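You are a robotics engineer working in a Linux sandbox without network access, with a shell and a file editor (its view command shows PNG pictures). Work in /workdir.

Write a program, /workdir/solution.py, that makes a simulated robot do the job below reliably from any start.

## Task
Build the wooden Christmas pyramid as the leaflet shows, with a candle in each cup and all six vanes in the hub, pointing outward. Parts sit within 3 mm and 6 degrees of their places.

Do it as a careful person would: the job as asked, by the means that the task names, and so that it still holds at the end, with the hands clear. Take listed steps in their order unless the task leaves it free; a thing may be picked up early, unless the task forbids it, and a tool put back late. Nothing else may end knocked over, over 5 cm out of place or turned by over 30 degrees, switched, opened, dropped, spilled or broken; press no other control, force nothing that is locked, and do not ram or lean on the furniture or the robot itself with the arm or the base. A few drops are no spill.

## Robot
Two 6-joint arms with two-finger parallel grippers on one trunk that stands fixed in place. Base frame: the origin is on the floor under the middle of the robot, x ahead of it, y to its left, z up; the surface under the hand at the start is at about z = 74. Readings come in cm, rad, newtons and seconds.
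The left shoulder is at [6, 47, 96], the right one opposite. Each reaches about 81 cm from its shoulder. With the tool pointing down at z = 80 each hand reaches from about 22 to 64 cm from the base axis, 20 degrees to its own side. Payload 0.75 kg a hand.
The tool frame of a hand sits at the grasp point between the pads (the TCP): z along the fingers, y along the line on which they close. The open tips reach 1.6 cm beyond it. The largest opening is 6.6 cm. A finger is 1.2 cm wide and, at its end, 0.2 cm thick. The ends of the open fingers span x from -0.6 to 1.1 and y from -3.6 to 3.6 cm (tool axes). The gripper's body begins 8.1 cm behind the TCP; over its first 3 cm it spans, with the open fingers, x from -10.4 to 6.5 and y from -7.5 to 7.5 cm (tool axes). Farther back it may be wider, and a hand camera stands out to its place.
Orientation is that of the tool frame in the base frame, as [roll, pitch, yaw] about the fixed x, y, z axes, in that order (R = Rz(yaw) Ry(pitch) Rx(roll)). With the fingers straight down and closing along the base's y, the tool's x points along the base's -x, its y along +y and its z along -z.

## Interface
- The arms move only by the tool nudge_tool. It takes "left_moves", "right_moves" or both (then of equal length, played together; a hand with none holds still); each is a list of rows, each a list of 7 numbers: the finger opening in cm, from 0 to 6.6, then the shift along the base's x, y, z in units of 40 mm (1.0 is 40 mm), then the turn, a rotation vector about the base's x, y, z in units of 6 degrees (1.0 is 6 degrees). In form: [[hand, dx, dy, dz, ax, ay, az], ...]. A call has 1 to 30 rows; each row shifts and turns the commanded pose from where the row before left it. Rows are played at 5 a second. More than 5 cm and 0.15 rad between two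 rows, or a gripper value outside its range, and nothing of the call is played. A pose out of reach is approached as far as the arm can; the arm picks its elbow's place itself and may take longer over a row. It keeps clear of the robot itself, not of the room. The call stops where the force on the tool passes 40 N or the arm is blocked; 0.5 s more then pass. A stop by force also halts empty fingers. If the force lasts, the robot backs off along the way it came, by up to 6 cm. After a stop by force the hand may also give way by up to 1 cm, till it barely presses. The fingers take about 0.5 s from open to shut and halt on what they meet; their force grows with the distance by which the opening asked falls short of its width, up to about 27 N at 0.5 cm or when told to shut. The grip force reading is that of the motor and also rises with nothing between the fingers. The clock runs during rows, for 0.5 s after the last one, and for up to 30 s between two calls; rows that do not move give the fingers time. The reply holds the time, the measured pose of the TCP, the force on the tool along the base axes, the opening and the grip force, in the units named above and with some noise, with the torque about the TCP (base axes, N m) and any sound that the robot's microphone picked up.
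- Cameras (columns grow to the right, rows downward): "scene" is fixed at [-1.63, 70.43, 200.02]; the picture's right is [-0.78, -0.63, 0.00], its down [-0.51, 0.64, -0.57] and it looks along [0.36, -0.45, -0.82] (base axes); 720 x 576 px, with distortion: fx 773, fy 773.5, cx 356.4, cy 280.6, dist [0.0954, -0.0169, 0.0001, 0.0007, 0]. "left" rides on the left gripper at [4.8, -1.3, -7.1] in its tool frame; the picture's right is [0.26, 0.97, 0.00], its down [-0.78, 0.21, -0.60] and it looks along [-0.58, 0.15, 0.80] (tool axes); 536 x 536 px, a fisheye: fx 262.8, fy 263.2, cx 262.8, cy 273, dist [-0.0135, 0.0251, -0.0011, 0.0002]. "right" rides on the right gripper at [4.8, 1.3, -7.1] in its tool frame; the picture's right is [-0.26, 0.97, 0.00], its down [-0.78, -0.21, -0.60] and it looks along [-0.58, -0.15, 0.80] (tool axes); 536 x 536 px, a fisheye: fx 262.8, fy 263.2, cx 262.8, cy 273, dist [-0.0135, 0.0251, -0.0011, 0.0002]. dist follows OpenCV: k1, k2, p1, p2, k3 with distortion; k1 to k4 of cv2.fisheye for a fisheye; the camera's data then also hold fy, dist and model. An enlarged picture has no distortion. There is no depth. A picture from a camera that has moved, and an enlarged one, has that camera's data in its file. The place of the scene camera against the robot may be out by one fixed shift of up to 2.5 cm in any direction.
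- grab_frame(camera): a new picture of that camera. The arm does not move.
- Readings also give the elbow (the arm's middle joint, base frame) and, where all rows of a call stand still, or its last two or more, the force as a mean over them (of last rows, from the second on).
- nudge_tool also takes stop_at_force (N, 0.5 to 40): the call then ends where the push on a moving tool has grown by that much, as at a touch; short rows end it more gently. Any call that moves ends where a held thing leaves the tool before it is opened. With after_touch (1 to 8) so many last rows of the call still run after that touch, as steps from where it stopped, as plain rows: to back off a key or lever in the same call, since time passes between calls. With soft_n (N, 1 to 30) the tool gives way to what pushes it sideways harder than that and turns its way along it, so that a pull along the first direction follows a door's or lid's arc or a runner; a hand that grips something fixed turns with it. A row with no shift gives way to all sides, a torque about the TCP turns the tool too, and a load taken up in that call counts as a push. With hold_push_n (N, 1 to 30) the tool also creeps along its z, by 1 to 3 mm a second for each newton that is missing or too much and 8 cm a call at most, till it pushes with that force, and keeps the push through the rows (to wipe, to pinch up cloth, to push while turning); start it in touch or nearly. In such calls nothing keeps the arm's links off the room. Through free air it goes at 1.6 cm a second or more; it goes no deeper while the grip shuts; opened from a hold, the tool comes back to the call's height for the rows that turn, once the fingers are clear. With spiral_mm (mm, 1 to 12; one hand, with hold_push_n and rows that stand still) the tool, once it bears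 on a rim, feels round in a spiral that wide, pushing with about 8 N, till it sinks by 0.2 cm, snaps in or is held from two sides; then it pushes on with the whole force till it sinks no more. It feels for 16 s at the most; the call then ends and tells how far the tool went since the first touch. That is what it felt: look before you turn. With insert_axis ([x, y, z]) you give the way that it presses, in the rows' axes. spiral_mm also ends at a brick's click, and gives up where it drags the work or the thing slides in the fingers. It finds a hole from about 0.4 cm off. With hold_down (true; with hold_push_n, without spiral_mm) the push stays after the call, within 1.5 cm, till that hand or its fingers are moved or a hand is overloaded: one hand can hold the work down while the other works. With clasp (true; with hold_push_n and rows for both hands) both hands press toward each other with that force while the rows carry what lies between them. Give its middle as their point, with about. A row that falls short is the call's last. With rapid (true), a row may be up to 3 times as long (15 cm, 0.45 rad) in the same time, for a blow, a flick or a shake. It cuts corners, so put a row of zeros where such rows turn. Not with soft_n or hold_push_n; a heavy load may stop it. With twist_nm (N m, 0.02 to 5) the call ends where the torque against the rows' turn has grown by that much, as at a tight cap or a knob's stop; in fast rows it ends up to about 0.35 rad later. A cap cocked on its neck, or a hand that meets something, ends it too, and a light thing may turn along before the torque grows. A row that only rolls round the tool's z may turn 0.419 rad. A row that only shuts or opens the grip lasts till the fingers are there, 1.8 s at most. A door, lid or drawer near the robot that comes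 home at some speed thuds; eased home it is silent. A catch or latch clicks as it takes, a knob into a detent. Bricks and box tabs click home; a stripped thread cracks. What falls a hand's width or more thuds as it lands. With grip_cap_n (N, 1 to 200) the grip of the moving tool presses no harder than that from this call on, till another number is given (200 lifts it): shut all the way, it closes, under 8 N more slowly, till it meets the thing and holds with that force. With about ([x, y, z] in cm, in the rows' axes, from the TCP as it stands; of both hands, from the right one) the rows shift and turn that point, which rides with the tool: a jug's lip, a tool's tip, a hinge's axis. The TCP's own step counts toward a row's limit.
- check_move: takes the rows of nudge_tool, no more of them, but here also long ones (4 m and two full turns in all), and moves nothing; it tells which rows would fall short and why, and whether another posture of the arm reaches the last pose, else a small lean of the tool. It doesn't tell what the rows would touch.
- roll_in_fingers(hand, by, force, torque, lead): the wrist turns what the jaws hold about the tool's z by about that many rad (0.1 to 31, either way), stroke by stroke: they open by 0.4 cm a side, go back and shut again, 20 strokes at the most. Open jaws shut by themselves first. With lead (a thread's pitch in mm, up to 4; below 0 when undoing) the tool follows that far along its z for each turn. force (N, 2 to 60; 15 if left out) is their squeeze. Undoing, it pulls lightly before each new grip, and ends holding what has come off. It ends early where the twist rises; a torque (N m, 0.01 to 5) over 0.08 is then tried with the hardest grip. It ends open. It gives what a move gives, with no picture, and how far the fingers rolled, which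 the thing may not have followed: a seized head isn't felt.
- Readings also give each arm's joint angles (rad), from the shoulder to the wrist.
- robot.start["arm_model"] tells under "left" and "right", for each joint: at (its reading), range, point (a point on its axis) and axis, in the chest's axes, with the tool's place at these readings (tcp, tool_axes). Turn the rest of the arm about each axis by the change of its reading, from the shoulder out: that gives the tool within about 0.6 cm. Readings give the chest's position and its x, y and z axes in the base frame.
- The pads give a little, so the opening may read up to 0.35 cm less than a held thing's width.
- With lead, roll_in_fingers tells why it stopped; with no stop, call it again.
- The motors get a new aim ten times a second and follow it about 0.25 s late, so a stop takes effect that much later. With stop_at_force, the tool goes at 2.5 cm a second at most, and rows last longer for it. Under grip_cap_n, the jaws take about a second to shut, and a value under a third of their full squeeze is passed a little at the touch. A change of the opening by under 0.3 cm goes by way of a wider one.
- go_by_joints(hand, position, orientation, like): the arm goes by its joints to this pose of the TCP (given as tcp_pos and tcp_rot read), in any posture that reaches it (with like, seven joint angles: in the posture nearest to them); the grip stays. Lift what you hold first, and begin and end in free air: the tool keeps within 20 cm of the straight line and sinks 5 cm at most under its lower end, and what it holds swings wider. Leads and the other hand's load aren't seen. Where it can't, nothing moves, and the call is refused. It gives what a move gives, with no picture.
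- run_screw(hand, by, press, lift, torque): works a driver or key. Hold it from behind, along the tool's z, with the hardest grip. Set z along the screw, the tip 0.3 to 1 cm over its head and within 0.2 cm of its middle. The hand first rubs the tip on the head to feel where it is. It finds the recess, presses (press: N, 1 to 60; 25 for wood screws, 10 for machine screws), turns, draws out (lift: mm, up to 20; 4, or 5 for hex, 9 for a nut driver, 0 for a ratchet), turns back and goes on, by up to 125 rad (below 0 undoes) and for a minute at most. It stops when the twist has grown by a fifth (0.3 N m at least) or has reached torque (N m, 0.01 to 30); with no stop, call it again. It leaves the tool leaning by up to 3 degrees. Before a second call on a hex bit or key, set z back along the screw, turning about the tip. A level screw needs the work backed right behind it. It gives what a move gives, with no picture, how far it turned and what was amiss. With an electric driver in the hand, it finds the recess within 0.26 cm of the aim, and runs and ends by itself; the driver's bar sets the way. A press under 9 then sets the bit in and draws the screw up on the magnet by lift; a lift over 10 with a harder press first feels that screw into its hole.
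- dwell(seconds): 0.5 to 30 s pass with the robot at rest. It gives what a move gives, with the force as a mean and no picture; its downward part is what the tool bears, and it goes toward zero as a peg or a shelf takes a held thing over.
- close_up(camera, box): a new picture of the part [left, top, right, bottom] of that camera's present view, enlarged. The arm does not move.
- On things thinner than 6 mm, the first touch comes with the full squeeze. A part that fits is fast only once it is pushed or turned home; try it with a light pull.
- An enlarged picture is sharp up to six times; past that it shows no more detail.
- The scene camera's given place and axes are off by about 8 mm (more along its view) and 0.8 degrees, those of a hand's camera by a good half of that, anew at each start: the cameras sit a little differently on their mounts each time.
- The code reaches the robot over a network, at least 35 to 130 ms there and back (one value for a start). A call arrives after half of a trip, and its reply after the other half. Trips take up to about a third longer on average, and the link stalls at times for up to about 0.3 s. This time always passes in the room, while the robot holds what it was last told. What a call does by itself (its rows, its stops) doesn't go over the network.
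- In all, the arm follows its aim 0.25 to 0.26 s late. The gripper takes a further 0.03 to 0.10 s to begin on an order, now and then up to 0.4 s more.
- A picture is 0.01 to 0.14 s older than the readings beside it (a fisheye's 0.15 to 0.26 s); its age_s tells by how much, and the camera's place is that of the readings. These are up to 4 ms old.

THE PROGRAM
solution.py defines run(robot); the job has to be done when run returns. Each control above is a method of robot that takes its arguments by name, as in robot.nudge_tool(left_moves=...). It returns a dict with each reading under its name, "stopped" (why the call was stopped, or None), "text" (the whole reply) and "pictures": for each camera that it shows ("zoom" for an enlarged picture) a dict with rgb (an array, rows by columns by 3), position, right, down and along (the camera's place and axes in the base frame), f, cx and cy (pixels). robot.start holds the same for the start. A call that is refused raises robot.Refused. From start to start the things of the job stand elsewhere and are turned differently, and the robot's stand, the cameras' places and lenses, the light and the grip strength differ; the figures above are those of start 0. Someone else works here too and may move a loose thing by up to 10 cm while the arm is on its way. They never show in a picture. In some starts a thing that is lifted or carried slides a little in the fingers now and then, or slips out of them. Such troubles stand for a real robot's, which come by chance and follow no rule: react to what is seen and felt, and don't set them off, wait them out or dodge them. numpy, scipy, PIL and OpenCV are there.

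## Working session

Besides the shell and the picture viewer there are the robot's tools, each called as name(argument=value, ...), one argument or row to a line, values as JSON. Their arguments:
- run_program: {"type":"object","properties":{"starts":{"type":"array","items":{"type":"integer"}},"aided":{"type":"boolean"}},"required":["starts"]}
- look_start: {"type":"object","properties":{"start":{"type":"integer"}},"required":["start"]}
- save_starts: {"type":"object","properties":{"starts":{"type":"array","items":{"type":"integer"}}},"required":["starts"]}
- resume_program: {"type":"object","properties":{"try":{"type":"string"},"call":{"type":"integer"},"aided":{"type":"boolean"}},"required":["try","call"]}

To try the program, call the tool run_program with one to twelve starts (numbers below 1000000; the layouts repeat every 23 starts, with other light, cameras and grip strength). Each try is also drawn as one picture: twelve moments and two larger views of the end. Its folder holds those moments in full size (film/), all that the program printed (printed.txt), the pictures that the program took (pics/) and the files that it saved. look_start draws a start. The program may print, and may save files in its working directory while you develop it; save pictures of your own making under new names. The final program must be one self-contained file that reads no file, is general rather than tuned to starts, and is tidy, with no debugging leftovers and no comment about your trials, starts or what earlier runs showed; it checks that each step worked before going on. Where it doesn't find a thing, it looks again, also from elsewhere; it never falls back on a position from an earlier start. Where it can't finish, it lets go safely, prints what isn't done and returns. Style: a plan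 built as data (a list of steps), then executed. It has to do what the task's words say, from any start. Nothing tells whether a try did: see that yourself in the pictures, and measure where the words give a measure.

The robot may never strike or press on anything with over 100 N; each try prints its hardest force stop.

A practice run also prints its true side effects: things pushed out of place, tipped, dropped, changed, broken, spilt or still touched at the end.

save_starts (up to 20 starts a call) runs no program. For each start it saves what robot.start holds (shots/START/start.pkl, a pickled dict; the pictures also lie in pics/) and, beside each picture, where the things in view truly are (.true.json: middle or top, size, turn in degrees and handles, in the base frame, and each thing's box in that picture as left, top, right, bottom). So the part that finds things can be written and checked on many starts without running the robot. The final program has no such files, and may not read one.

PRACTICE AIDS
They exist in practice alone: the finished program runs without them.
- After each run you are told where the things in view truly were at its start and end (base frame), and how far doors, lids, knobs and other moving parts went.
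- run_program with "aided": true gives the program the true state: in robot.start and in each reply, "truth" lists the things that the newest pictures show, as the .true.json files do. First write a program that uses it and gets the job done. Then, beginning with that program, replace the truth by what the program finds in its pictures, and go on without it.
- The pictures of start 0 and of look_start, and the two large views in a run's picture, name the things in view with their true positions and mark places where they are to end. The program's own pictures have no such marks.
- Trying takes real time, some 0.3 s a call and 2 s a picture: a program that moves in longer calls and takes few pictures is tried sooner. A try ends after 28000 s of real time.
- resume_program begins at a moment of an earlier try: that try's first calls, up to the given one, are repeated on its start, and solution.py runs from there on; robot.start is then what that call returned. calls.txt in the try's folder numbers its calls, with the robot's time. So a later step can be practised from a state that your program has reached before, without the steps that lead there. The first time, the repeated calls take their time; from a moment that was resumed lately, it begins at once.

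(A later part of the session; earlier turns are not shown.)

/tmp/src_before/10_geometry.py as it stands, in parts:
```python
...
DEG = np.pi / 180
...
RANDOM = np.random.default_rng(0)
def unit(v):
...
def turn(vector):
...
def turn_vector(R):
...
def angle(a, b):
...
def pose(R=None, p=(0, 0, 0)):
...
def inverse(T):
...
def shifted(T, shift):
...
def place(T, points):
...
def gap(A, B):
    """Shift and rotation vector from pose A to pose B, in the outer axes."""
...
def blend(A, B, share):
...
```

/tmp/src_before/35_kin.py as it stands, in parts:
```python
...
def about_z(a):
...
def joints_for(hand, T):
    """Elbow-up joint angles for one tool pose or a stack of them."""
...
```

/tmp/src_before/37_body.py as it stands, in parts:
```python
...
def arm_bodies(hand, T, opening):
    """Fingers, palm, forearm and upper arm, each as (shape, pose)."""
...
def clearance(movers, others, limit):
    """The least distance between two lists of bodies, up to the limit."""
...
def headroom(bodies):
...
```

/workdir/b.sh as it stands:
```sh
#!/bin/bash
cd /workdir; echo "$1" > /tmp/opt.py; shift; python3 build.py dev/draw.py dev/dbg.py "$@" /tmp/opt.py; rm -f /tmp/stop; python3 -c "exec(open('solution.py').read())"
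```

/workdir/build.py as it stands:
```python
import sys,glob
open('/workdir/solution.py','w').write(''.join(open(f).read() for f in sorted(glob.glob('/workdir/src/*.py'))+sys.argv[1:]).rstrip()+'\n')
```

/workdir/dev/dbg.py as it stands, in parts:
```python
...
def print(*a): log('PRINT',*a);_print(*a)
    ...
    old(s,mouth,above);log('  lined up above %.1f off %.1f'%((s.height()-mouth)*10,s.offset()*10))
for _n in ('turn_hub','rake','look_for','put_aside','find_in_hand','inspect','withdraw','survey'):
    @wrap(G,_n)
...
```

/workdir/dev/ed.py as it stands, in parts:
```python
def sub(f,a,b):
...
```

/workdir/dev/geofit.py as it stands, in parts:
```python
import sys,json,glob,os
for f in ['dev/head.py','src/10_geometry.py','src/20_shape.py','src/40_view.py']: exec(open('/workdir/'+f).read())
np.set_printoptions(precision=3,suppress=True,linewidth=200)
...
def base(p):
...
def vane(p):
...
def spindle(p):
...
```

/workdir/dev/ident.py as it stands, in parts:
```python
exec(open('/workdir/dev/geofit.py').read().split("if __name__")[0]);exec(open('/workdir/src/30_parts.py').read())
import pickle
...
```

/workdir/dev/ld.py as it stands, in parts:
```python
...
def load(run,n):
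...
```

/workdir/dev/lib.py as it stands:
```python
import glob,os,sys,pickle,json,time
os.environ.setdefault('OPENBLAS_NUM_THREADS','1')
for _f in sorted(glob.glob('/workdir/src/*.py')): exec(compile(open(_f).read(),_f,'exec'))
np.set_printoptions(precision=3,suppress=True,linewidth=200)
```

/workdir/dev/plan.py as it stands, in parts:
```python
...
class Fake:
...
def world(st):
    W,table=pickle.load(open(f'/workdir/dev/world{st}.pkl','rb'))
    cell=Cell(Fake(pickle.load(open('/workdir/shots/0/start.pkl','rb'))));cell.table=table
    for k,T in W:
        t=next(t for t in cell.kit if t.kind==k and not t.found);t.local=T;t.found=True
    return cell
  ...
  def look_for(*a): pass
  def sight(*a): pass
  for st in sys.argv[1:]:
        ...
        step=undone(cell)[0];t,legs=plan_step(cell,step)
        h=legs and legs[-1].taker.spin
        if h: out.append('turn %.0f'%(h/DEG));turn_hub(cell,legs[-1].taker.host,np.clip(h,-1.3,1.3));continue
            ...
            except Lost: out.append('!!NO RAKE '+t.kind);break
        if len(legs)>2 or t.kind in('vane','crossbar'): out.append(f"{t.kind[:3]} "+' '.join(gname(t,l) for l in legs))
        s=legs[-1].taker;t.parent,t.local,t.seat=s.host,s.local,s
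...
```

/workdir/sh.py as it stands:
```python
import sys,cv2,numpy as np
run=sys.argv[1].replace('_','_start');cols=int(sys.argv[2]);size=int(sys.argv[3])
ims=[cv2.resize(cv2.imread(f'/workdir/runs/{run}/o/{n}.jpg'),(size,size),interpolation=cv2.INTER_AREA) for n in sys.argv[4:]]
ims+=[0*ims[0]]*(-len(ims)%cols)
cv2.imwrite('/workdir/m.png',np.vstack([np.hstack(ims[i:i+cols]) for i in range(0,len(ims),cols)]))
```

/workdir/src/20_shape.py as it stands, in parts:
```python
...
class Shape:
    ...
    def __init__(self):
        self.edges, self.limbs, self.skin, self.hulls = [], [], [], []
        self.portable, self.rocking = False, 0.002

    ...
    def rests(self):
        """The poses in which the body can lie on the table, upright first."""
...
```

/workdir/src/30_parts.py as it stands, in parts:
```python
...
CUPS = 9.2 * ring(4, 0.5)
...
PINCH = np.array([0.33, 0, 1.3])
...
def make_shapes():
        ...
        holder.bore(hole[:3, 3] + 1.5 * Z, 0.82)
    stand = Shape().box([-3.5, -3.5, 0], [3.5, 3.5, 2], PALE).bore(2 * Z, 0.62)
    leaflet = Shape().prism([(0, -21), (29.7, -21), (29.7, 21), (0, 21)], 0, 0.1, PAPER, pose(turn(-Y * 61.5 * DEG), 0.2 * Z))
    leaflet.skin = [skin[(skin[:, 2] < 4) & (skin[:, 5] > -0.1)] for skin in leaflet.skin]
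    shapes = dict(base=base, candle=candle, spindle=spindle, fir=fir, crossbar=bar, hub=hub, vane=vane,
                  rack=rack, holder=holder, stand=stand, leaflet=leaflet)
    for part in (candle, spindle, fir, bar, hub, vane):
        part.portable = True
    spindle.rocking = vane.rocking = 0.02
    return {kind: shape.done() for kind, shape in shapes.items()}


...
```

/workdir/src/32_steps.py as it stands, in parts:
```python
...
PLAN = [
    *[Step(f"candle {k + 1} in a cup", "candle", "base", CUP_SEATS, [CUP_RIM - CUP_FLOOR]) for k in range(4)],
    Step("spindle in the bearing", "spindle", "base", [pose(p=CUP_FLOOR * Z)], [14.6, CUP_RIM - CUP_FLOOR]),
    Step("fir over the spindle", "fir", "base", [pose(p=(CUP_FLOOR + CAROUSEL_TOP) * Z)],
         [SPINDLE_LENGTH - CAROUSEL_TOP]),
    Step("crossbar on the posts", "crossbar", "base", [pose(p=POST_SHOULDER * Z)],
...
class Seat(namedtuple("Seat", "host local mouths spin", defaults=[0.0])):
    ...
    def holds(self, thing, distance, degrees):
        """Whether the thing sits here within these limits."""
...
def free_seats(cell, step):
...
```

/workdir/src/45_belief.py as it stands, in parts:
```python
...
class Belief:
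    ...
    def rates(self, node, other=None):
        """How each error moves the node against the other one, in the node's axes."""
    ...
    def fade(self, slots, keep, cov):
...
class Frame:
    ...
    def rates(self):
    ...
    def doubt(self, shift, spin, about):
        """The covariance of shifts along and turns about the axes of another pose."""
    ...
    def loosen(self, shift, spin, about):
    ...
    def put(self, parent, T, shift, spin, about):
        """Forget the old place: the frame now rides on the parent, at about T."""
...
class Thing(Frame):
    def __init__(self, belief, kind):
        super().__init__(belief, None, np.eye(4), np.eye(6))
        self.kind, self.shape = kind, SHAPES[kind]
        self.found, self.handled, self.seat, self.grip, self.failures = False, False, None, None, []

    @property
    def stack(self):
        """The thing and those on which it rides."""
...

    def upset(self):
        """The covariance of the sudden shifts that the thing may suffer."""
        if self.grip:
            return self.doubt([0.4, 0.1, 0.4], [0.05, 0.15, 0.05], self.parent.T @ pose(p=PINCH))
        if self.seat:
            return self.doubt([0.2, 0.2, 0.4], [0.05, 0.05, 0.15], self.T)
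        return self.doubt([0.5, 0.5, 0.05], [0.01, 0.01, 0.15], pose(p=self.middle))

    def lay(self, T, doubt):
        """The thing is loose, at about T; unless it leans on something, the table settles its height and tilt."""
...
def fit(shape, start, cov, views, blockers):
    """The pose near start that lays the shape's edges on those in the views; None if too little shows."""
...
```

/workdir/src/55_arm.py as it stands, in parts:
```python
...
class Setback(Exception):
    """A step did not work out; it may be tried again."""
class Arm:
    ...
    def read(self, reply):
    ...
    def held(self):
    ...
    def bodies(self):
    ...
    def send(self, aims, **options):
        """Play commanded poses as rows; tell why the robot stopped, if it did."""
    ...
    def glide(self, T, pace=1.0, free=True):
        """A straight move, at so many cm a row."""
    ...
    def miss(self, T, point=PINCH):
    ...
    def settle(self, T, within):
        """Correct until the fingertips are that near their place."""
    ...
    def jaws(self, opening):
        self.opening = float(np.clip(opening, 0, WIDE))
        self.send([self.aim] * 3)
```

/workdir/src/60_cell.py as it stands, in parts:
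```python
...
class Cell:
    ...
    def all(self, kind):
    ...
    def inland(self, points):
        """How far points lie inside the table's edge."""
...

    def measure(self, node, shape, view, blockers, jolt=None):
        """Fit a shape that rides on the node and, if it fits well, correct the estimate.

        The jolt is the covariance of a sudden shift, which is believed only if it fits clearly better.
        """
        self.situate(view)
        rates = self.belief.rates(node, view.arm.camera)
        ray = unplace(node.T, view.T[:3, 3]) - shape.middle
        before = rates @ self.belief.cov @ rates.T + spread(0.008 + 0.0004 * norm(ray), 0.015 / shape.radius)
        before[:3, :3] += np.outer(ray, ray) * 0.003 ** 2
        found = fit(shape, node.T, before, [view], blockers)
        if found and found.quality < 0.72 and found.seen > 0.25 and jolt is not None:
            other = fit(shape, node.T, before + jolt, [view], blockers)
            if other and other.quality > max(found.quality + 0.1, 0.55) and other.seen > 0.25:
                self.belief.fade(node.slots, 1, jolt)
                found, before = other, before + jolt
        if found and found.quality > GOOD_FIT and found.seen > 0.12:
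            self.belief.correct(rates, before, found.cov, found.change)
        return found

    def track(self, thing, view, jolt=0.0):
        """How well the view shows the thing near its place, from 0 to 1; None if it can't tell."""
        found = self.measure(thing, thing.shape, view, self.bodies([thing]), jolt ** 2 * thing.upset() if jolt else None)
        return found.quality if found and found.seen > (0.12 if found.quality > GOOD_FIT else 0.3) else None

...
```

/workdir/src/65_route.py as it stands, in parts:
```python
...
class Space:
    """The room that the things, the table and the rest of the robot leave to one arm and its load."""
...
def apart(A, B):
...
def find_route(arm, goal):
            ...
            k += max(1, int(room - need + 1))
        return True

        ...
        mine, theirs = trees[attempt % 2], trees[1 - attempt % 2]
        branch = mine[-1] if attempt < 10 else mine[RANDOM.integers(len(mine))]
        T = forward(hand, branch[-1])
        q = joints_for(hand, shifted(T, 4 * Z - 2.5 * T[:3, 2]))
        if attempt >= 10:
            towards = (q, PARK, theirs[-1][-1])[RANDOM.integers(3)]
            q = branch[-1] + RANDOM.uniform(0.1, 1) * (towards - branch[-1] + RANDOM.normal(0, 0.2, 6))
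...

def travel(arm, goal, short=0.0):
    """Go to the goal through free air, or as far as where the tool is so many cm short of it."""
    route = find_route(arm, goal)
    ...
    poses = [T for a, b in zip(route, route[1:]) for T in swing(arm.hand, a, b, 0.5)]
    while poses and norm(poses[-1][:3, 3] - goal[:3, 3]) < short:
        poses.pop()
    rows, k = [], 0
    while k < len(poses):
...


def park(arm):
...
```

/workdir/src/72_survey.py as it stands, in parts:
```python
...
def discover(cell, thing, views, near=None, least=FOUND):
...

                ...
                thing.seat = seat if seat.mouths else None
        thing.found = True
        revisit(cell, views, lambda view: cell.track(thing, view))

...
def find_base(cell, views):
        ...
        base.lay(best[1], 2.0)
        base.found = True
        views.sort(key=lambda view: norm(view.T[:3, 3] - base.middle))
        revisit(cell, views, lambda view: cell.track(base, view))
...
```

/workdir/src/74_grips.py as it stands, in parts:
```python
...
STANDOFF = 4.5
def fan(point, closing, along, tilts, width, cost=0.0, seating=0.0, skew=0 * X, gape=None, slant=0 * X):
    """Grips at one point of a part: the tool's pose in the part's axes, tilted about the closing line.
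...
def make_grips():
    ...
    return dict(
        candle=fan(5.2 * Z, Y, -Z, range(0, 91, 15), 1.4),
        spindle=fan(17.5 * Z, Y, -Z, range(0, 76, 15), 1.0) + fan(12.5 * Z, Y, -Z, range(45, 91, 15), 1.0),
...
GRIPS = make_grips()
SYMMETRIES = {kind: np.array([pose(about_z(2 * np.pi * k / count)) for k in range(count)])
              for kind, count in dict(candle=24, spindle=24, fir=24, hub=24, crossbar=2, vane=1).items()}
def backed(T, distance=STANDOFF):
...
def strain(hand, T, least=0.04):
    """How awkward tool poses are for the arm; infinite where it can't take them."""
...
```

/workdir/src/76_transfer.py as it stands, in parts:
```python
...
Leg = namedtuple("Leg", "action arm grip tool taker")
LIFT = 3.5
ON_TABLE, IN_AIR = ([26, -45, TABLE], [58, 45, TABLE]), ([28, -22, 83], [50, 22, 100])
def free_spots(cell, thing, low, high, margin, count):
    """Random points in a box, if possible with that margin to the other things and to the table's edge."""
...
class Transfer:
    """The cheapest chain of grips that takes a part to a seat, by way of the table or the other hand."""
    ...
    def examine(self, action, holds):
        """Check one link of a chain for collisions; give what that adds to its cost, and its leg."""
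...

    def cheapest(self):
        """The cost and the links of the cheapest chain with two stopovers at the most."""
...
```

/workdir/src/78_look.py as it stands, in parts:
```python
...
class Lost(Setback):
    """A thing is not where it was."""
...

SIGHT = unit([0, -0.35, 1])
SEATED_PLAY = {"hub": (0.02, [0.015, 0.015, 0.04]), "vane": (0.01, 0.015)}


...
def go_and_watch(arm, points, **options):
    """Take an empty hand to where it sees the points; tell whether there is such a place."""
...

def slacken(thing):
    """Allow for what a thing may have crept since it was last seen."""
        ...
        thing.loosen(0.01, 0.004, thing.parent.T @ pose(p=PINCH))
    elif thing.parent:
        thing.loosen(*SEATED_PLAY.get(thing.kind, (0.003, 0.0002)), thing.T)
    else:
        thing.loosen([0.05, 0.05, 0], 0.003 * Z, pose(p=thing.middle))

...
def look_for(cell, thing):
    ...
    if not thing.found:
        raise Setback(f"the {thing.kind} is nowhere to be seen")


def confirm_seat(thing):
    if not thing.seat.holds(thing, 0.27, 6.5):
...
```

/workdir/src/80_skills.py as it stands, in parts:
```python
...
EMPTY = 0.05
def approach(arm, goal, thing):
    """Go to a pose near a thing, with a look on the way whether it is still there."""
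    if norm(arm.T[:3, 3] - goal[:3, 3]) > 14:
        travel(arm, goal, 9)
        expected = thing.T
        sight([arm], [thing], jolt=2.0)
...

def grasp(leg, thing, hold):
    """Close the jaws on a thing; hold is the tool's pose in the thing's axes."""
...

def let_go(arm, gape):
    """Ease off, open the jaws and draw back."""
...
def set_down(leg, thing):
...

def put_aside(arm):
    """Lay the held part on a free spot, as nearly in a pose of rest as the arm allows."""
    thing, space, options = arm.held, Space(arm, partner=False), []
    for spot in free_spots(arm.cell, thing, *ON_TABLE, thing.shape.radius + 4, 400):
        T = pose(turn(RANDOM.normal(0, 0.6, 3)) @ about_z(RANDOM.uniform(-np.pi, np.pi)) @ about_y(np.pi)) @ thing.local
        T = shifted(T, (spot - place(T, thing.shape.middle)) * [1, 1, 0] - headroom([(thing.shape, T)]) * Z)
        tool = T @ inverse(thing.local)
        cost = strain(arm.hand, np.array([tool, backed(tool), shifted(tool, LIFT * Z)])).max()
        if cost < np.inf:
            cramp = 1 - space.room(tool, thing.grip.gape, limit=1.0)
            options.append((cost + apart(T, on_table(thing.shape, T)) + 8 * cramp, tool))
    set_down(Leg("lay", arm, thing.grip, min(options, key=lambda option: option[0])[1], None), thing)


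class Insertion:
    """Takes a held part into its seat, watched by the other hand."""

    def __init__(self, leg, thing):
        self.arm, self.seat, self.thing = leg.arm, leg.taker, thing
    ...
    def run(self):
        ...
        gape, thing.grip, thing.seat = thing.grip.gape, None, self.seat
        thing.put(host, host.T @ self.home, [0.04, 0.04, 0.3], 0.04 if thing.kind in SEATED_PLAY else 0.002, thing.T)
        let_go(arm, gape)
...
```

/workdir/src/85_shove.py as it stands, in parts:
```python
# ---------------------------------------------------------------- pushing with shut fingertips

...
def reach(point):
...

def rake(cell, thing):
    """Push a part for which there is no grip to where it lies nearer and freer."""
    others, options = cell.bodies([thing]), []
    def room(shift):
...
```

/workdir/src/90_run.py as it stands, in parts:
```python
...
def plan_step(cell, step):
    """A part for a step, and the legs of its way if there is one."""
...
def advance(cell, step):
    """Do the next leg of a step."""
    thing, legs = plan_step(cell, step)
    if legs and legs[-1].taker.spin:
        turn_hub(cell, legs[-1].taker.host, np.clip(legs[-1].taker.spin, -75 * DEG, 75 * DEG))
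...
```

View /workdir/m.png

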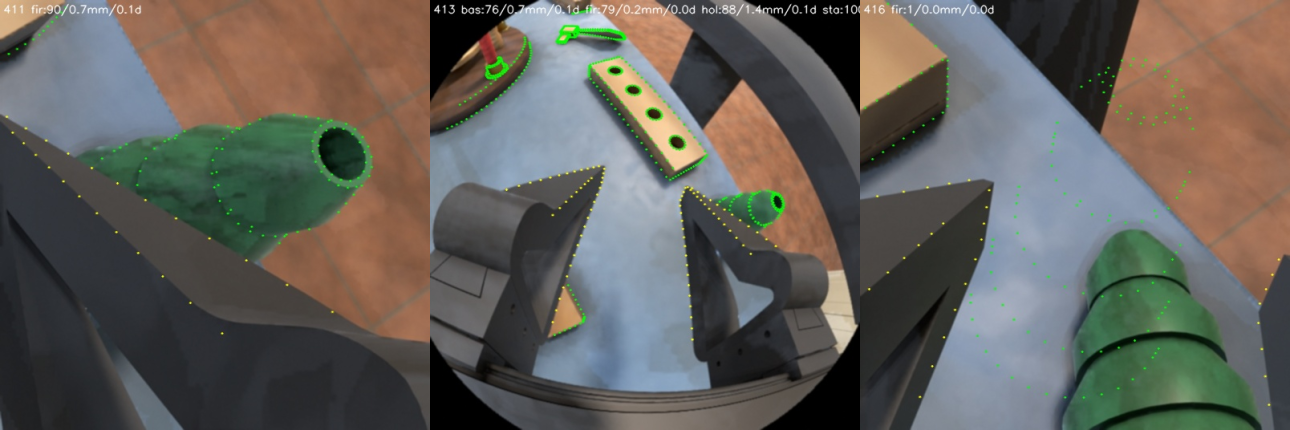

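```bash
cd /workdir; cat > /tmp/p.py <<'E'
exec(open('/workdir/dev/ld.py').read())
for run,n in (('022_2',40),('022_1',40),('022_13',40),('022_17',40),('022_19',40),('022_5',40),('022_9',40)):
    cell=load(run,n);base=cell.all('base')[0];t=cell.all('candle')[0]
    for seat in sorted(free_seats(cell,PLAN[0]),key=lambda s:-s.T[0,3])[:2]:
        o=[]
        for a in cell.arms.values():
            S=Space(a,[t],False)
            for g in fan(5.6*Z,Y,-Z,range(20,91,5),1.4,gape=2.6):
                tools=np.array([seat.T@pose(about_z(k*5*DEG))@g.T for k in range(72)])
                st=strain(a.hand,np.array([tools,tools@pose(p=-4.5*Z),pose(p=2.5*Z)@tools])).max(0)
                for k in np.flatnonzero(np.isfinite(st)):
                    if len(o)<400 or st[k]<0.5: o.append((min(S.room(T,g.gape,limit=2) for T in (tools[k],backed(tools[k]))),st[k],a,tools[k]))
        r,s,a,T=max(o,key=lambda v:v[0]-0.2*v[1])
        print(run,seat.T[:2,3].round(),'room %.2f strain %.1f tilt %.0f'%(r,s,angle(T[:3,2],-Z)/DEG),a.hand,joints_for(a.hand,T).round(2),[round(float(clearance([b],[base.body],9)),1) for b in arm_bodies(a.hand,T,2.6)],sum(v[0]>.5 for v in o))
E
python3 /tmp/p.py; python3 sh.py 022_22 2 536 1169 1176
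```

```text
022_2 [64. 10.] room 0.60 strain 2.3 tilt 75 left [ 0.79  1.07  1.14 -1.81  0.82  2.2 ] [1.2, 1.0, 0.6, 6.2, 9.0] 1
022_2 [64. 23.] room 1.81 strain 1.1 tilt 50 left [ 0.14  0.99  0.97  0.96  1.12 -1.72] [2.0, 2.8, 3.0, 9.0, 9.0] 59
022_1 [61.  6.] room 1.05 strain 2.2 tilt 40 left [ 0.79  1.08  0.71 -0.62  0.94  1.11] [2.7, 1.1, 1.1, 3.7, 9.0] 4
022_1 [58. 19.] room 2.00 strain 0.0 tilt 20 left [ 0.5   0.74  1.25 -0.01  0.8   0.03] [2.5, 3.2, 3.0, 9.0, 9.0] 323
022_13 [64. -5.] room 0.60 strain 2.2 tilt 75 right [ 0.75  1.05  1.18 -2.21  0.57  2.42] [1.2, 1.0, 0.6, 6.4, 9.0] 1
022_13 [60.  7.] room 2.00 strain 0.4 tilt 55 left [0.47 0.9  1.25 1.33 0.52 1.45] [3.1, 2.0, 3.4, 9.0, 9.0] 131
022_17 [67. 13.] room 1.04 strain 2.6 tilt 50 left [0.32 1.1  0.77 0.91 0.88 1.76] [3.1, 1.0, 2.2, 9.0, 9.0] 8Traceback (most recent call last):
  File "/tmp/p.py", line 13, in <module>
    r,s,a,T=max(o,key=lambda v:v[0]-0.2*v[1])
            ~~~^^^^^^^^^^^^^^^^^^^^^^^^^^^^^^
ValueError: max() iterable argument is empty
```

View /workdir/m.png

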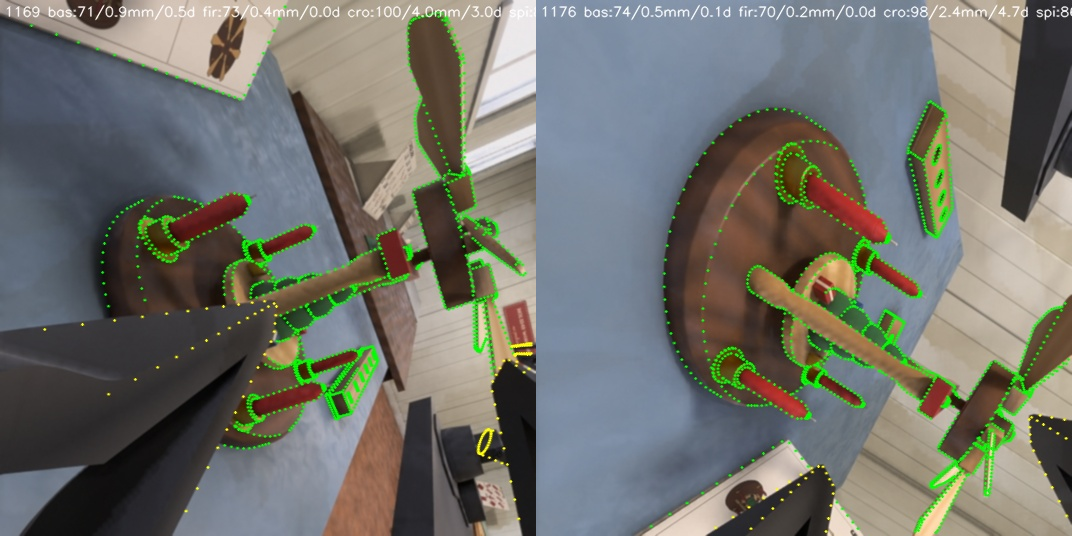

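```bash
cd /workdir; cat > /tmp/p.py <<'E'
exec(open('/workdir/dev/ld.py').read())
GRIPS['candle']=fan(5.5*Z,Y,-Z,range(0,91,10),1.4,gape=2.8)
cell=load('022_2',40);base=cell.all('base')[0];t=cell.all('candle')[0]
for u in cell.kit:
    if u is not base: u.parent=None;u.local=np.eye(4)
def cost(step,seat):
    P=Transfer(cell,cell.all(step.part)[0],[seat]);best=np.inf
    for k in np.argsort(P.costs['seat']):
        if P.costs['seat'][k]<best: best=min(best,P.costs['seat'][k]+P.examine('seat',(k,))[0])
    return best
for n in range(23):
    tr=json.load(open(f'shots/{n}/pics/000_scene.true.json'));tr=tr if isinstance(tr,list) else tr['things']
    b=[t for t in tr if t['name']=='pyramid base'][0];o=[]
    for d in (0,4.3,8):
        base.local=pose(about_z(b['yaw']*DEG),[b['centre'][0]-d,b['centre'][1],74])
        c=[max(cost(s,x) for x in free_seats(cell,s)) for s in PLAN[3:8]]
        o.append(' '.join('%.1f'%v for v in c))
        if max(c)<1: break
    if len(o)>1: print(n,b['centre'][:2],' | '.join(o))
E
python3 /tmp/p.py
```

```text
1 [52.9, 11.3] 1.6 0.1 0.1 0.0 0.0 | 0.5 0.0 0.1 0.0 0.0
2 [57.2, 16.5] 3.0 0.1 0.1 0.1 0.0 | 1.7 0.0 0.1 0.0 0.0 | 0.3 0.0 0.1 0.0 0.0
3 [59.5, 11.7] 3.7 0.1 0.0 0.4 0.0 | 2.5 0.1 0.1 0.3 0.0 | 1.2 0.0 0.1 0.1 0.0
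5 [54.5, 0.4] 1.7 0.2 0.1 0.0 0.0 | 0.3 0.1 0.1 0.0 0.0
7 [55.8, 2.8] 1.4 0.2 0.2 0.1 0.0 | 0.9 0.0 0.2 0.1 0.0
10 [54.8, 9.0] 2.7 0.1 0.1 0.1 0.0 | 1.5 0.1 0.1 0.0 0.0 | 0.7 0.0 0.1 0.0 0.0
13 [55.5, -1.4] 2.7 0.2 0.1 0.1 0.0 | 1.2 0.0 0.1 0.0 0.0 | 0.5 0.1 0.1 0.0 0.0
15 [54.4, 6.8] 1.8 0.0 0.2 0.1 0.0 | 0.5 0.1 0.1 0.0 0.0
17 [59.5, 6.6] inf 0.2 0.4 0.5 0.0 | 1.9 0.1 0.1 0.1 0.0 | 1.2 0.1 0.1 0.1 0.0
18 [52.0, -5.0] 1.2 0.1 0.1 0.1 0.0 | 0.3 0.1 0.1 0.0 0.0
19 [56.5, 1.6] 3.5 0.2 0.4 0.1 0.1 | 2.5 0.1 0.0 0.0 0.0 | 1.3 0.1 0.1 0.0 0.0
21 [49.8, -5.7] 1.3 0.1 0.1 0.0 0.0 | 0.5 0.0 0.1 0.0 0.0
```

```bash
cd /workdir; python3 - <<'E'
exec(open('dev/ed.py').read())
# jolts over the whole stack
sub('60_cell','def measure(self, node, shape, view, blockers, jolt=None):','def measure(self, node, shape, view, blockers, jolts=()):')
sub('60_cell','The jolt is the covariance of a sudden shift, which is believed only if it fits clearly better.','Jolts are nodes with the covariance of a sudden shift, which is believed only if it fits clearly better.')
sub('60_cell','''found.seen > 0.25 and jolt is not None:
            other = fit(shape, node.T, before + jolt, [view], blockers)
            if other and other.quality > max(found.quality + 0.1, 0.55) and other.seen > 0.25:
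                self.belief.fade(node.slots, 1, jolt)
                found, before = other, before + jolt
''','''found.seen > 0.25 and jolts:
            wider = before + sum(rates[:, link.slots] @ cov @ rates[:, link.slots].T for link, cov in jolts)
            other = fit(shape, node.T, wider, [view], blockers)
            if other and other.quality > max(found.quality + 0.1, 0.55) and other.seen > 0.25:
                for link, cov in jolts:
                    self.belief.fade(link.slots, 1, cov)
                found, before = other, wider
''')
sub('60_cell','''        found = self.measure(thing, thing.shape, view, self.bodies([thing]), jolt ** 2 * thing.upset() if jolt else None)
''','''        jolts = [(under, jolt ** 2 * under.upset()) for under in thing.stack if jolt]
        found = self.measure(thing, thing.shape, view, self.bodies([thing]), jolts)
''')
sub('45_belief','''        if self.seat:
            return self.doubt([0.2, 0.2, 0.4], [0.05, 0.05, 0.15], self.T)
''','''        if self.parent:
            return self.doubt([0.02, 0.02, 0.3], 4 * self.shape.play, self.T)
''')
sub('45_belief','''    def upset(self):''','''    def slacken(self):
        """Allow for what the thing may have crept since it was last seen."""
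        if self.grip:
            self.loosen(0.01, 0.004, self.parent.T @ pose(p=PINCH))
        elif self.parent:
            self.loosen(self.shape.play[0] + 0.002, self.shape.play, self.T)
        else:
            self.loosen([0.05, 0.05, 0], 0.003 * Z, pose(p=self.middle))

    def upset(self):''')
sub('20_shape','self.portable, self.rocking = False, 0.002','self.portable, self.rocking, self.play = False, 0.002, np.full(3, 0.0003)')
sub('30_parts','''    spindle.rocking = vane.rocking = 0.02
''','''    spindle.rocking = vane.rocking = 0.02
    hub.play, vane.play, candle.play = np.array([0.015, 0.015, 0.04]), np.full(3, 0.015), np.full(3, 0.003)
''')
s=open('src/78_look.py').read()
a,b=s.index('def slacken'),s.index('def sight(')
s=(s[:a]+s[b:]).replace('slacken(thing)','thing.slacken()').replace('''SEATED_PLAY = {"hub": (0.02, [0.015, 0.015, 0.04]), "vane": (0.01, 0.015)}\n''','')
s=s[:s.index('def confirm_seat')]+'''def confirm_seat(cell, thing):
    """Check that a part sits right; if it doesn't seem to, judge it afresh from two more sides."""
    if not thing.seat.holds(thing, *TOLERANCE):
        points, eyes = place(thing.T, thing.shape.corners), []
        thing.loosen(0.2, 0.04, thing.T)
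        for arm in cell.arms.values():
            park(arm.partner)
            if not arm.held and go_and_watch(arm, points, others=eyes):
                sight([arm], thing.stack[1::-1], np.vstack([points, thing.parent.middle]))
                eyes.append(arm.camera.T[:3, 3])
        if not thing.seat.holds(thing, *TOLERANCE):
            thing.seat = None
            raise Setback(f"the {thing.kind} does not sit right")


def inspect(cell):
    """Look over the parts that nothing locks in place, from both sides."""
    groups = [cell.all("base") + cell.all("candle") + cell.all("hub"), cell.all("hub") + cell.all("vane")]
    for arm in cell.arms.values():
        park(arm.partner)
        if go_and_watch(arm, np.array([thing.middle for thing in sum(groups, [])]), distance=(30, 40), rise=0.6):
            for group in groups:
                sight([arm], group, np.vstack([place(thing.T, thing.shape.corners) for thing in group]))
    for group in groups:
        for thing in group[1:]:
            confirm_seat(cell, thing)


'''
s=s.replace('''        raise Setback(f"the {thing.kind} is nowhere to be seen")
''','''        raise Setback(f"the {thing.kind} is nowhere to be seen")
    if thing.seat:
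        confirm_seat(cell, thing)
''').replace('SIGHT = unit([0, -0.35, 1])\n','SIGHT = unit([0, -0.35, 1])\nTOLERANCE = (0.28, 6.0)\n')
open('src/78_look.py','w').write(s)

# routes
sub('65_route','''        q = joints_for(hand, shifted(T, 4 * Z - 2.5 * T[:3, 2]))
        if attempt >= 10:
''','''        q = joints_for(hand, shifted(T, 4 * Z - 2.5 * T[:3, 2] * (attempt % 4 < 2)))
        if attempt >= 16:
''')
sub('65_route','if attempt < 10 else','if attempt < 16 else')
sub('65_route','''def travel(arm, goal, short=0.0):
    """Go to the goal through free air, or as far as where the tool is so many cm short of it."""''','''def travel(arm, goal):
    """Go to the goal through free air."""''')
sub('65_route','''    while poses and norm(poses[-1][:3, 3] - goal[:3, 3]) < short:
        poses.pop()
''','')
sub('80_skills','''    """Go to a pose near a thing, with a look on the way whether it is still there."""
    if norm(arm.T[:3, 3] - goal[:3, 3]) > 14:
        travel(arm, goal, 9)
''','''    """Come down to a pose near a thing, with a look on the way whether it is still there."""
    space, load = Space(arm), arm.held and (arm.held.shape, arm.held.local)

    def awkwardness(above):
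        way = [blend(goal, above, share) for share in (0.3, 0.6, 1)]
        return strain(arm.hand, np.array(way)).max() / 3 - sum(space.room(T, arm.opening, load, 3.0) for T in way)

    if apart(arm.T, goal) > 12:
        travel(arm, min((shifted(goal, 9 * unit(Z - back * goal[:3, 2])) for back in (0.6, 0, 2, 9)), key=awkwardness))
''')
s=open('src/80_skills.py').read()
a,b=s.index('def grasp('),s.index('def let_go(')
s=s[:a]+'''def close_on(arm, grip, thing, hold, skewed=False):
    """Close the jaws on a thing; hold is the tool's pose in the thing's axes."""
    arm.opening = grip.gape
    thing.failures.append((arm, grip.T))
    approach(arm, backed(thing.T @ hold), thing)
    sight([arm], [thing])
    if norm(arm.miss(backed(thing.T @ hold))) > 1.5 or apart(arm.T, backed(thing.T @ hold)) > 9:
        raise Setback(f"the {thing.kind} has moved")
    arm.glide(backed(thing.T @ hold, 2.2))
    sight([arm], [thing])
    arm.glide(thing.T @ hold, 0.5, False)
    arm.settle(thing.T @ hold, 0.1)
    thing.handled = True
    for opening, rise in ((1.35, 0), (0.95, 0.2), (0.55, 0.4), (0.15, 0.5)) if skewed else ():
        arm.opening = grip.width + opening
        with suppress(Setback):
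            arm.glide(shifted(thing.T @ hold, rise * (thing.kind == "vane") * Z), free=False)
    arm.jaws(0)
    if arm.width < EMPTY or not skewed and abs(arm.width + 0.13 - grip.width) > 0.4:
        let_go(arm, grip.gape)
        sight([arm], [thing], jolt=2.0)
        raise Setback(f"the jaws missed the {thing.kind}")
    thing.failures.pop()


def grasp(leg, thing, hold):
    arm, grip = leg.arm, leg.grip
    skewed = leg.action == "pick" and grip.skew.trace() < 3.99
    close_on(arm, grip, thing, hold, skewed)
    thing.put(arm, arm.T @ inverse(grip.T if skewed else hold), np.array([0.15, 0.06, 0.15]) * (1 + 2 * skewed),
              np.array([0.02, 0.04, 0.02]) * (1 + 3 * skewed), arm.T @ pose(p=PINCH))
    thing.grip, thing.seat = grip, None


'''+s[b:]
a,b=s.index('def put_aside('),s.index('class Insertion')
s=s[:a]+'''def put_aside(arm):
    """Lay the held part on a free spot, as nearly upright as the arm allows."""
    thing, space, options = arm.held, Space(arm, partner=False), []
    for spot in free_spots(arm.cell, thing, *ON_TABLE, 5.0, 600):
        lean = turn(RANDOM.normal(0, RANDOM.choice([0, 0.3, 1.5]), 3))
        T = pose(lean @ about_z(RANDOM.uniform(-np.pi, np.pi))) @ thing.shape.rests[0]
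        T = shifted(T, (spot - place(T, thing.shape.middle)) * [1, 1, 0] - headroom([(thing.shape, T)]) * Z)
        tool = T @ inverse(thing.local)
        cost = strain(arm.hand, np.array([tool, backed(tool), shifted(tool, LIFT * Z)])).max()
        if cost < np.inf:
            room = clearance([(thing.shape, T)], space.obstacles, space.room(tool, thing.grip.gape, limit=1.0))
            options.append((cost + 5 * norm(turn_vector(lean)) - 8 * room, tool))
    if not options:
        raise Setback(f"no place to lay the {thing.kind} down")
    set_down(Leg("lay", arm, thing.grip, min(options, key=lambda option: option[0])[1], None), thing)


'''+s[b:]
s=s.replace('0.04 if thing.kind in SEATED_PLAY else 0.002','2.5 * thing.shape.play').replace('confirm_seat(thing)','confirm_seat(arm.cell, thing)')
open('src/80_skills.py','w').write(s)
sub('55_arm','''        self.send([self.aim] * 3)
''','''        if self.send([self.aim] * 3):
            self.send([self.aim] * 3)
''')
sub('74_grips','candle=fan(5.2 * Z, Y, -Z, range(0, 91, 15), 1.4),','''base=fan(3.15 * Z, Y, -Z, range(0, 61, 20), 2.1),
        candle=fan(5.4 * Z, Y, -Z, range(0, 91, 10), 1.4),''')
sub('76_transfer','''    def cheapest(self):''','''    def seating_cost(self):
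        """How awkward the easiest grip is at the seat."""
        best, costs = np.inf, self.costs["seat"]
        for k in np.argsort(costs):
            if costs[k] < best - 0.1:
                best = min(best, costs[k] + self.examine("seat", (k,))[0])
        return best

    def cheapest(self):''')
s=open('src/85_shove.py').read().replace('pushing with shut fingertips','bringing things into reach')
s+='''def easier_stand(cell, step):
    """A pose near the base's place from which its free cups are clearly easier to reach; None if there is none."""
    base, part = cell.all("base")[0], cell.all(step.part)[0]
    here, others = base.T, [thing.body for thing in cell.things if base not in thing.stack]

    def cost(T):
        base.local = T
        worst = max(Transfer(cell, part, [seat]).seating_cost() for seat in free_seats(cell, step))
        base.local = here
        return min(worst, 6 + reach(T[:3, 3]) / 2)

    least, best = cost(here) - 0.6, None
    for distance, heading, spin in product((4.2, 8, 12), (180, 140, 220), (0, -22, 22)):
        T = shifted(base.origin @ pose(about_z(spin * DEG)), distance * about_z(heading * DEG)[:, 0])
        price = 0.3 * (distance - 4.2) + 0.01 * abs(spin)
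        way = [(base.shape, blend(here, T, share)) for share in (0.3, 0.6, 1)]
        if least > price + 0.8 and cell.inland(T[:3, 3]) > 12 and clearance(way, others, 1.0) > 0.8:
            least, best = min((least, best), (cost(T) + price, T), key=lambda option: option[0])
    return best


def slide_base(cell, goal):
    """Draw the base to a pose by one of its cups."""
    base, options = cell.all("base")[0], []
    for arm, grip, cup, T in product(cell.arms.values(), GRIPS["base"], CUPS, SYMMETRIES["candle"]):
        hold = pose(p=cup) @ T @ grip.T
        tools = np.array([backed(at @ hold, distance) for at in (base.T, goal) for distance in (0, STANDOFF)])
        options.append((strain(arm.hand, tools).max() + grip.cost, arm, grip, hold, tools))
    for cost, arm, grip, hold, tools in sorted(options, key=lambda option: option[0]):
        space = Space(arm, partner=False)
        if cost < np.inf and not arm.held and all(space.room(T, grip.gape) > need for T, need in zip(tools, (0.15, 2))):
            park(arm.partner)
            close_on(arm, grip, base, hold)
            try:
                arm.glide(goal @ inverse(base.T) @ arm.T, 0.3, False)
            finally:
                base.lay(arm.T @ inverse(hold), 0.4)
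            let_go(arm, grip.gape)
            sight([arm], [base], jolt=2.0)
            return
    raise Setback("no grip on the base")


'''
open('src/85_shove.py','w').write(s)
sub('45_belief','''        self.found, self.handled, self.seat, self.grip, self.failures = False, False, None, None, []
''','''        self.found, self.handled, self.failures = False, False, []
        self.origin = self.seat = self.grip = None
''')
sub('72_survey','''        thing.found = True
''','''        thing.found, thing.origin = True, thing.T
''')
sub('72_survey','''        base.found = True
''','''        base.found, base.origin = True, base.T
''')
sub('90_run','''    """Do the next leg of a step."""
    thing, legs = plan_step(cell, step)
    if legs and legs[-1].taker.spin:''','''    """Do the next leg of a step, or what has to come before it."""
    thing, legs = plan_step(cell, step)
    stand = easier_stand(cell, step) if step.part == "candle" and not (thing.grip and legs) else None
    if stand is not None:
        slide_base(cell, stand)
    elif legs and legs[-1].taker.spin:''')
sub('90_run','''    else:
        rake(cell, thing)''','''    elif thing.parent:
        raise Lost(thing)
    else:
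        rake(cell, thing)''')
sub('dev/dbg.py',"('turn_hub',","('slide_base','turn_hub',")
sub('dev/plan.py','''        h=legs and''','''        st_=easier_stand(cell,step) if step.part=='candle' else None
        if st_ is not None: B=cell.kit[0];out.append('slide %s %.0f'%(gap(B.T,st_)[0][:2].round(),gap(B.T,st_)[1][2]/DEG));B.local=st_;continue
        if os.environ.get('C') and step.part!='candle': break
        h=legs and''')
sub('dev/plan.py',"t.found=True","t.found=True;t.origin=T")
sub('dev/plan.py',"if len(legs)>2 or t.kind in('vane','crossbar'): ","")
E
export C=1; (timeout 250 python3 dev/plan.py 2 3 1 > /tmp/a.txt 2>&1) & timeout 250 python3 dev/plan.py 13 19 8; wait; cut -c1-900 /tmp/a.txt
```

```text
13 10 2s slide [-4.  0.] -22 | can picL1.4/60^ seaL1.4/60^ | can picL1.4/1 layL1.4/0 seaR1.4/40^ | can picL1.4/10 seaL1.4/10 | can picL1.4/40^ seaL1.4/40^
19 10 2s slide [-4.  0.] 22 | can picL1.4/50^ seaL1.4/50^ | can picL1.4/11 layL1.4/10 seaR1.4/50^ | can picL1.4/11 seaL1.4/10 | can picL1.4/39^ seaL1.4/40^
8 10 1s can picL1.4/51^ seaL1.4/50^ | can picL1.4/1 layL1.4/0 seaR1.4/40 | can picL1.4/10 seaL1.4/10 | can picL1.4/39^ seaL1.4/40^
2 10 2s slide [-4.  0.] 22 | can picL1.4/40 seaL1.4/40 | can picL1.4/9 seaL1.4/10 | can picL1.4/20 seaL1.4/20 | can picL1.4/10 seaL1.4/10
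3 10 5s slide [-3. -3.] 0 | can picL1.4/60^ seaL1.4/60^ | slide [0. 0.] -22 | can picL1.4/10^ layL1.4/10^ seaR1.4/50^ | can picL1.4/10 seaL1.4/10 | can picL1.4/10 seaL1.4/10
1 10 1s slide [-4.  0.] 0 | can picL1.4/39 seaL1.4/40 | can picL1.4/21^ seaL1.4/20^ | can picL1.4/11 seaL1.4/10 | can picL1.4/9 seaL1.4/10
```

```bash
cd /workdir; ls; wc -l src/*.py; cat b.sh; cat lg.sh; cat rg.sh
```

```text
b.sh
bak
build.py
dev
lay.py
lg.sh
m.png
m0.jpg
m0.png
m1.jpg
mont.py
pics
rg.sh
runs
sh.py
shots
solution.py
src
start0
    15 src/00_head.py
    85 src/10_geometry.py
   178 src/20_shape.py
    60 src/30_parts.py
    36 src/32_steps.py
    74 src/35_kin.py
    75 src/37_body.py
   117 src/40_view.py
   191 src/45_belief.py
   120 src/55_arm.py
    99 src/60_cell.py
    84 src/65_route.py
   144 src/70_search.py
   108 src/72_survey.py
    62 src/74_grips.py
   157 src/76_transfer.py
   115 src/78_look.py
   232 src/80_skills.py
   144 src/85_shove.py
   129 src/90_run.py
  2225 total
#!/bin/bash
cd /workdir; echo "$1" > /tmp/opt.py; shift; python3 build.py dev/draw.py dev/dbg.py "$@" /tmp/opt.py; rm -f /tmp/stop; python3 -c "exec(open('solution.py').read())"
#!/bin/bash
# lg.sh RUN[_START] [pattern] [width]
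for d in /workdir/runs/${1/_/_start}$([[ $1 == *_* ]] || echo '_*'); do echo "## $(basename $d)"; grep -E "${2:-==|PRINT|SOUND|END|Error}" $d/log.txt | sed -e 's/ q \[.*\] t/ t/' -e '/END/!s/ t [0-9.]*\( real.*\)\?$//' -e 's/est \[[^]]*\] tilt [0-9]* //' -e 's/skew 0//' -e 's/PRINT Setback: the/!/' -e 's/stopped: stopped in.*left the tool.*/LEFT TOOL/' -e 's/  */ /g' -e 's/== //' | cut -c1-${3:-130} | paste -sd' ' ; done
#!/bin/bash
# rg.sh RUN_START from to [width]
awk -F'[][]' -v a=$2 -v b=$3 '$2+0>=a && $2+0<=b' /workdir/runs/${1/_/_start}/log.txt | sed -e 's/  */ /g' -e 's/look [0-9]* /look /' | cut -c1-${4:-130}
```

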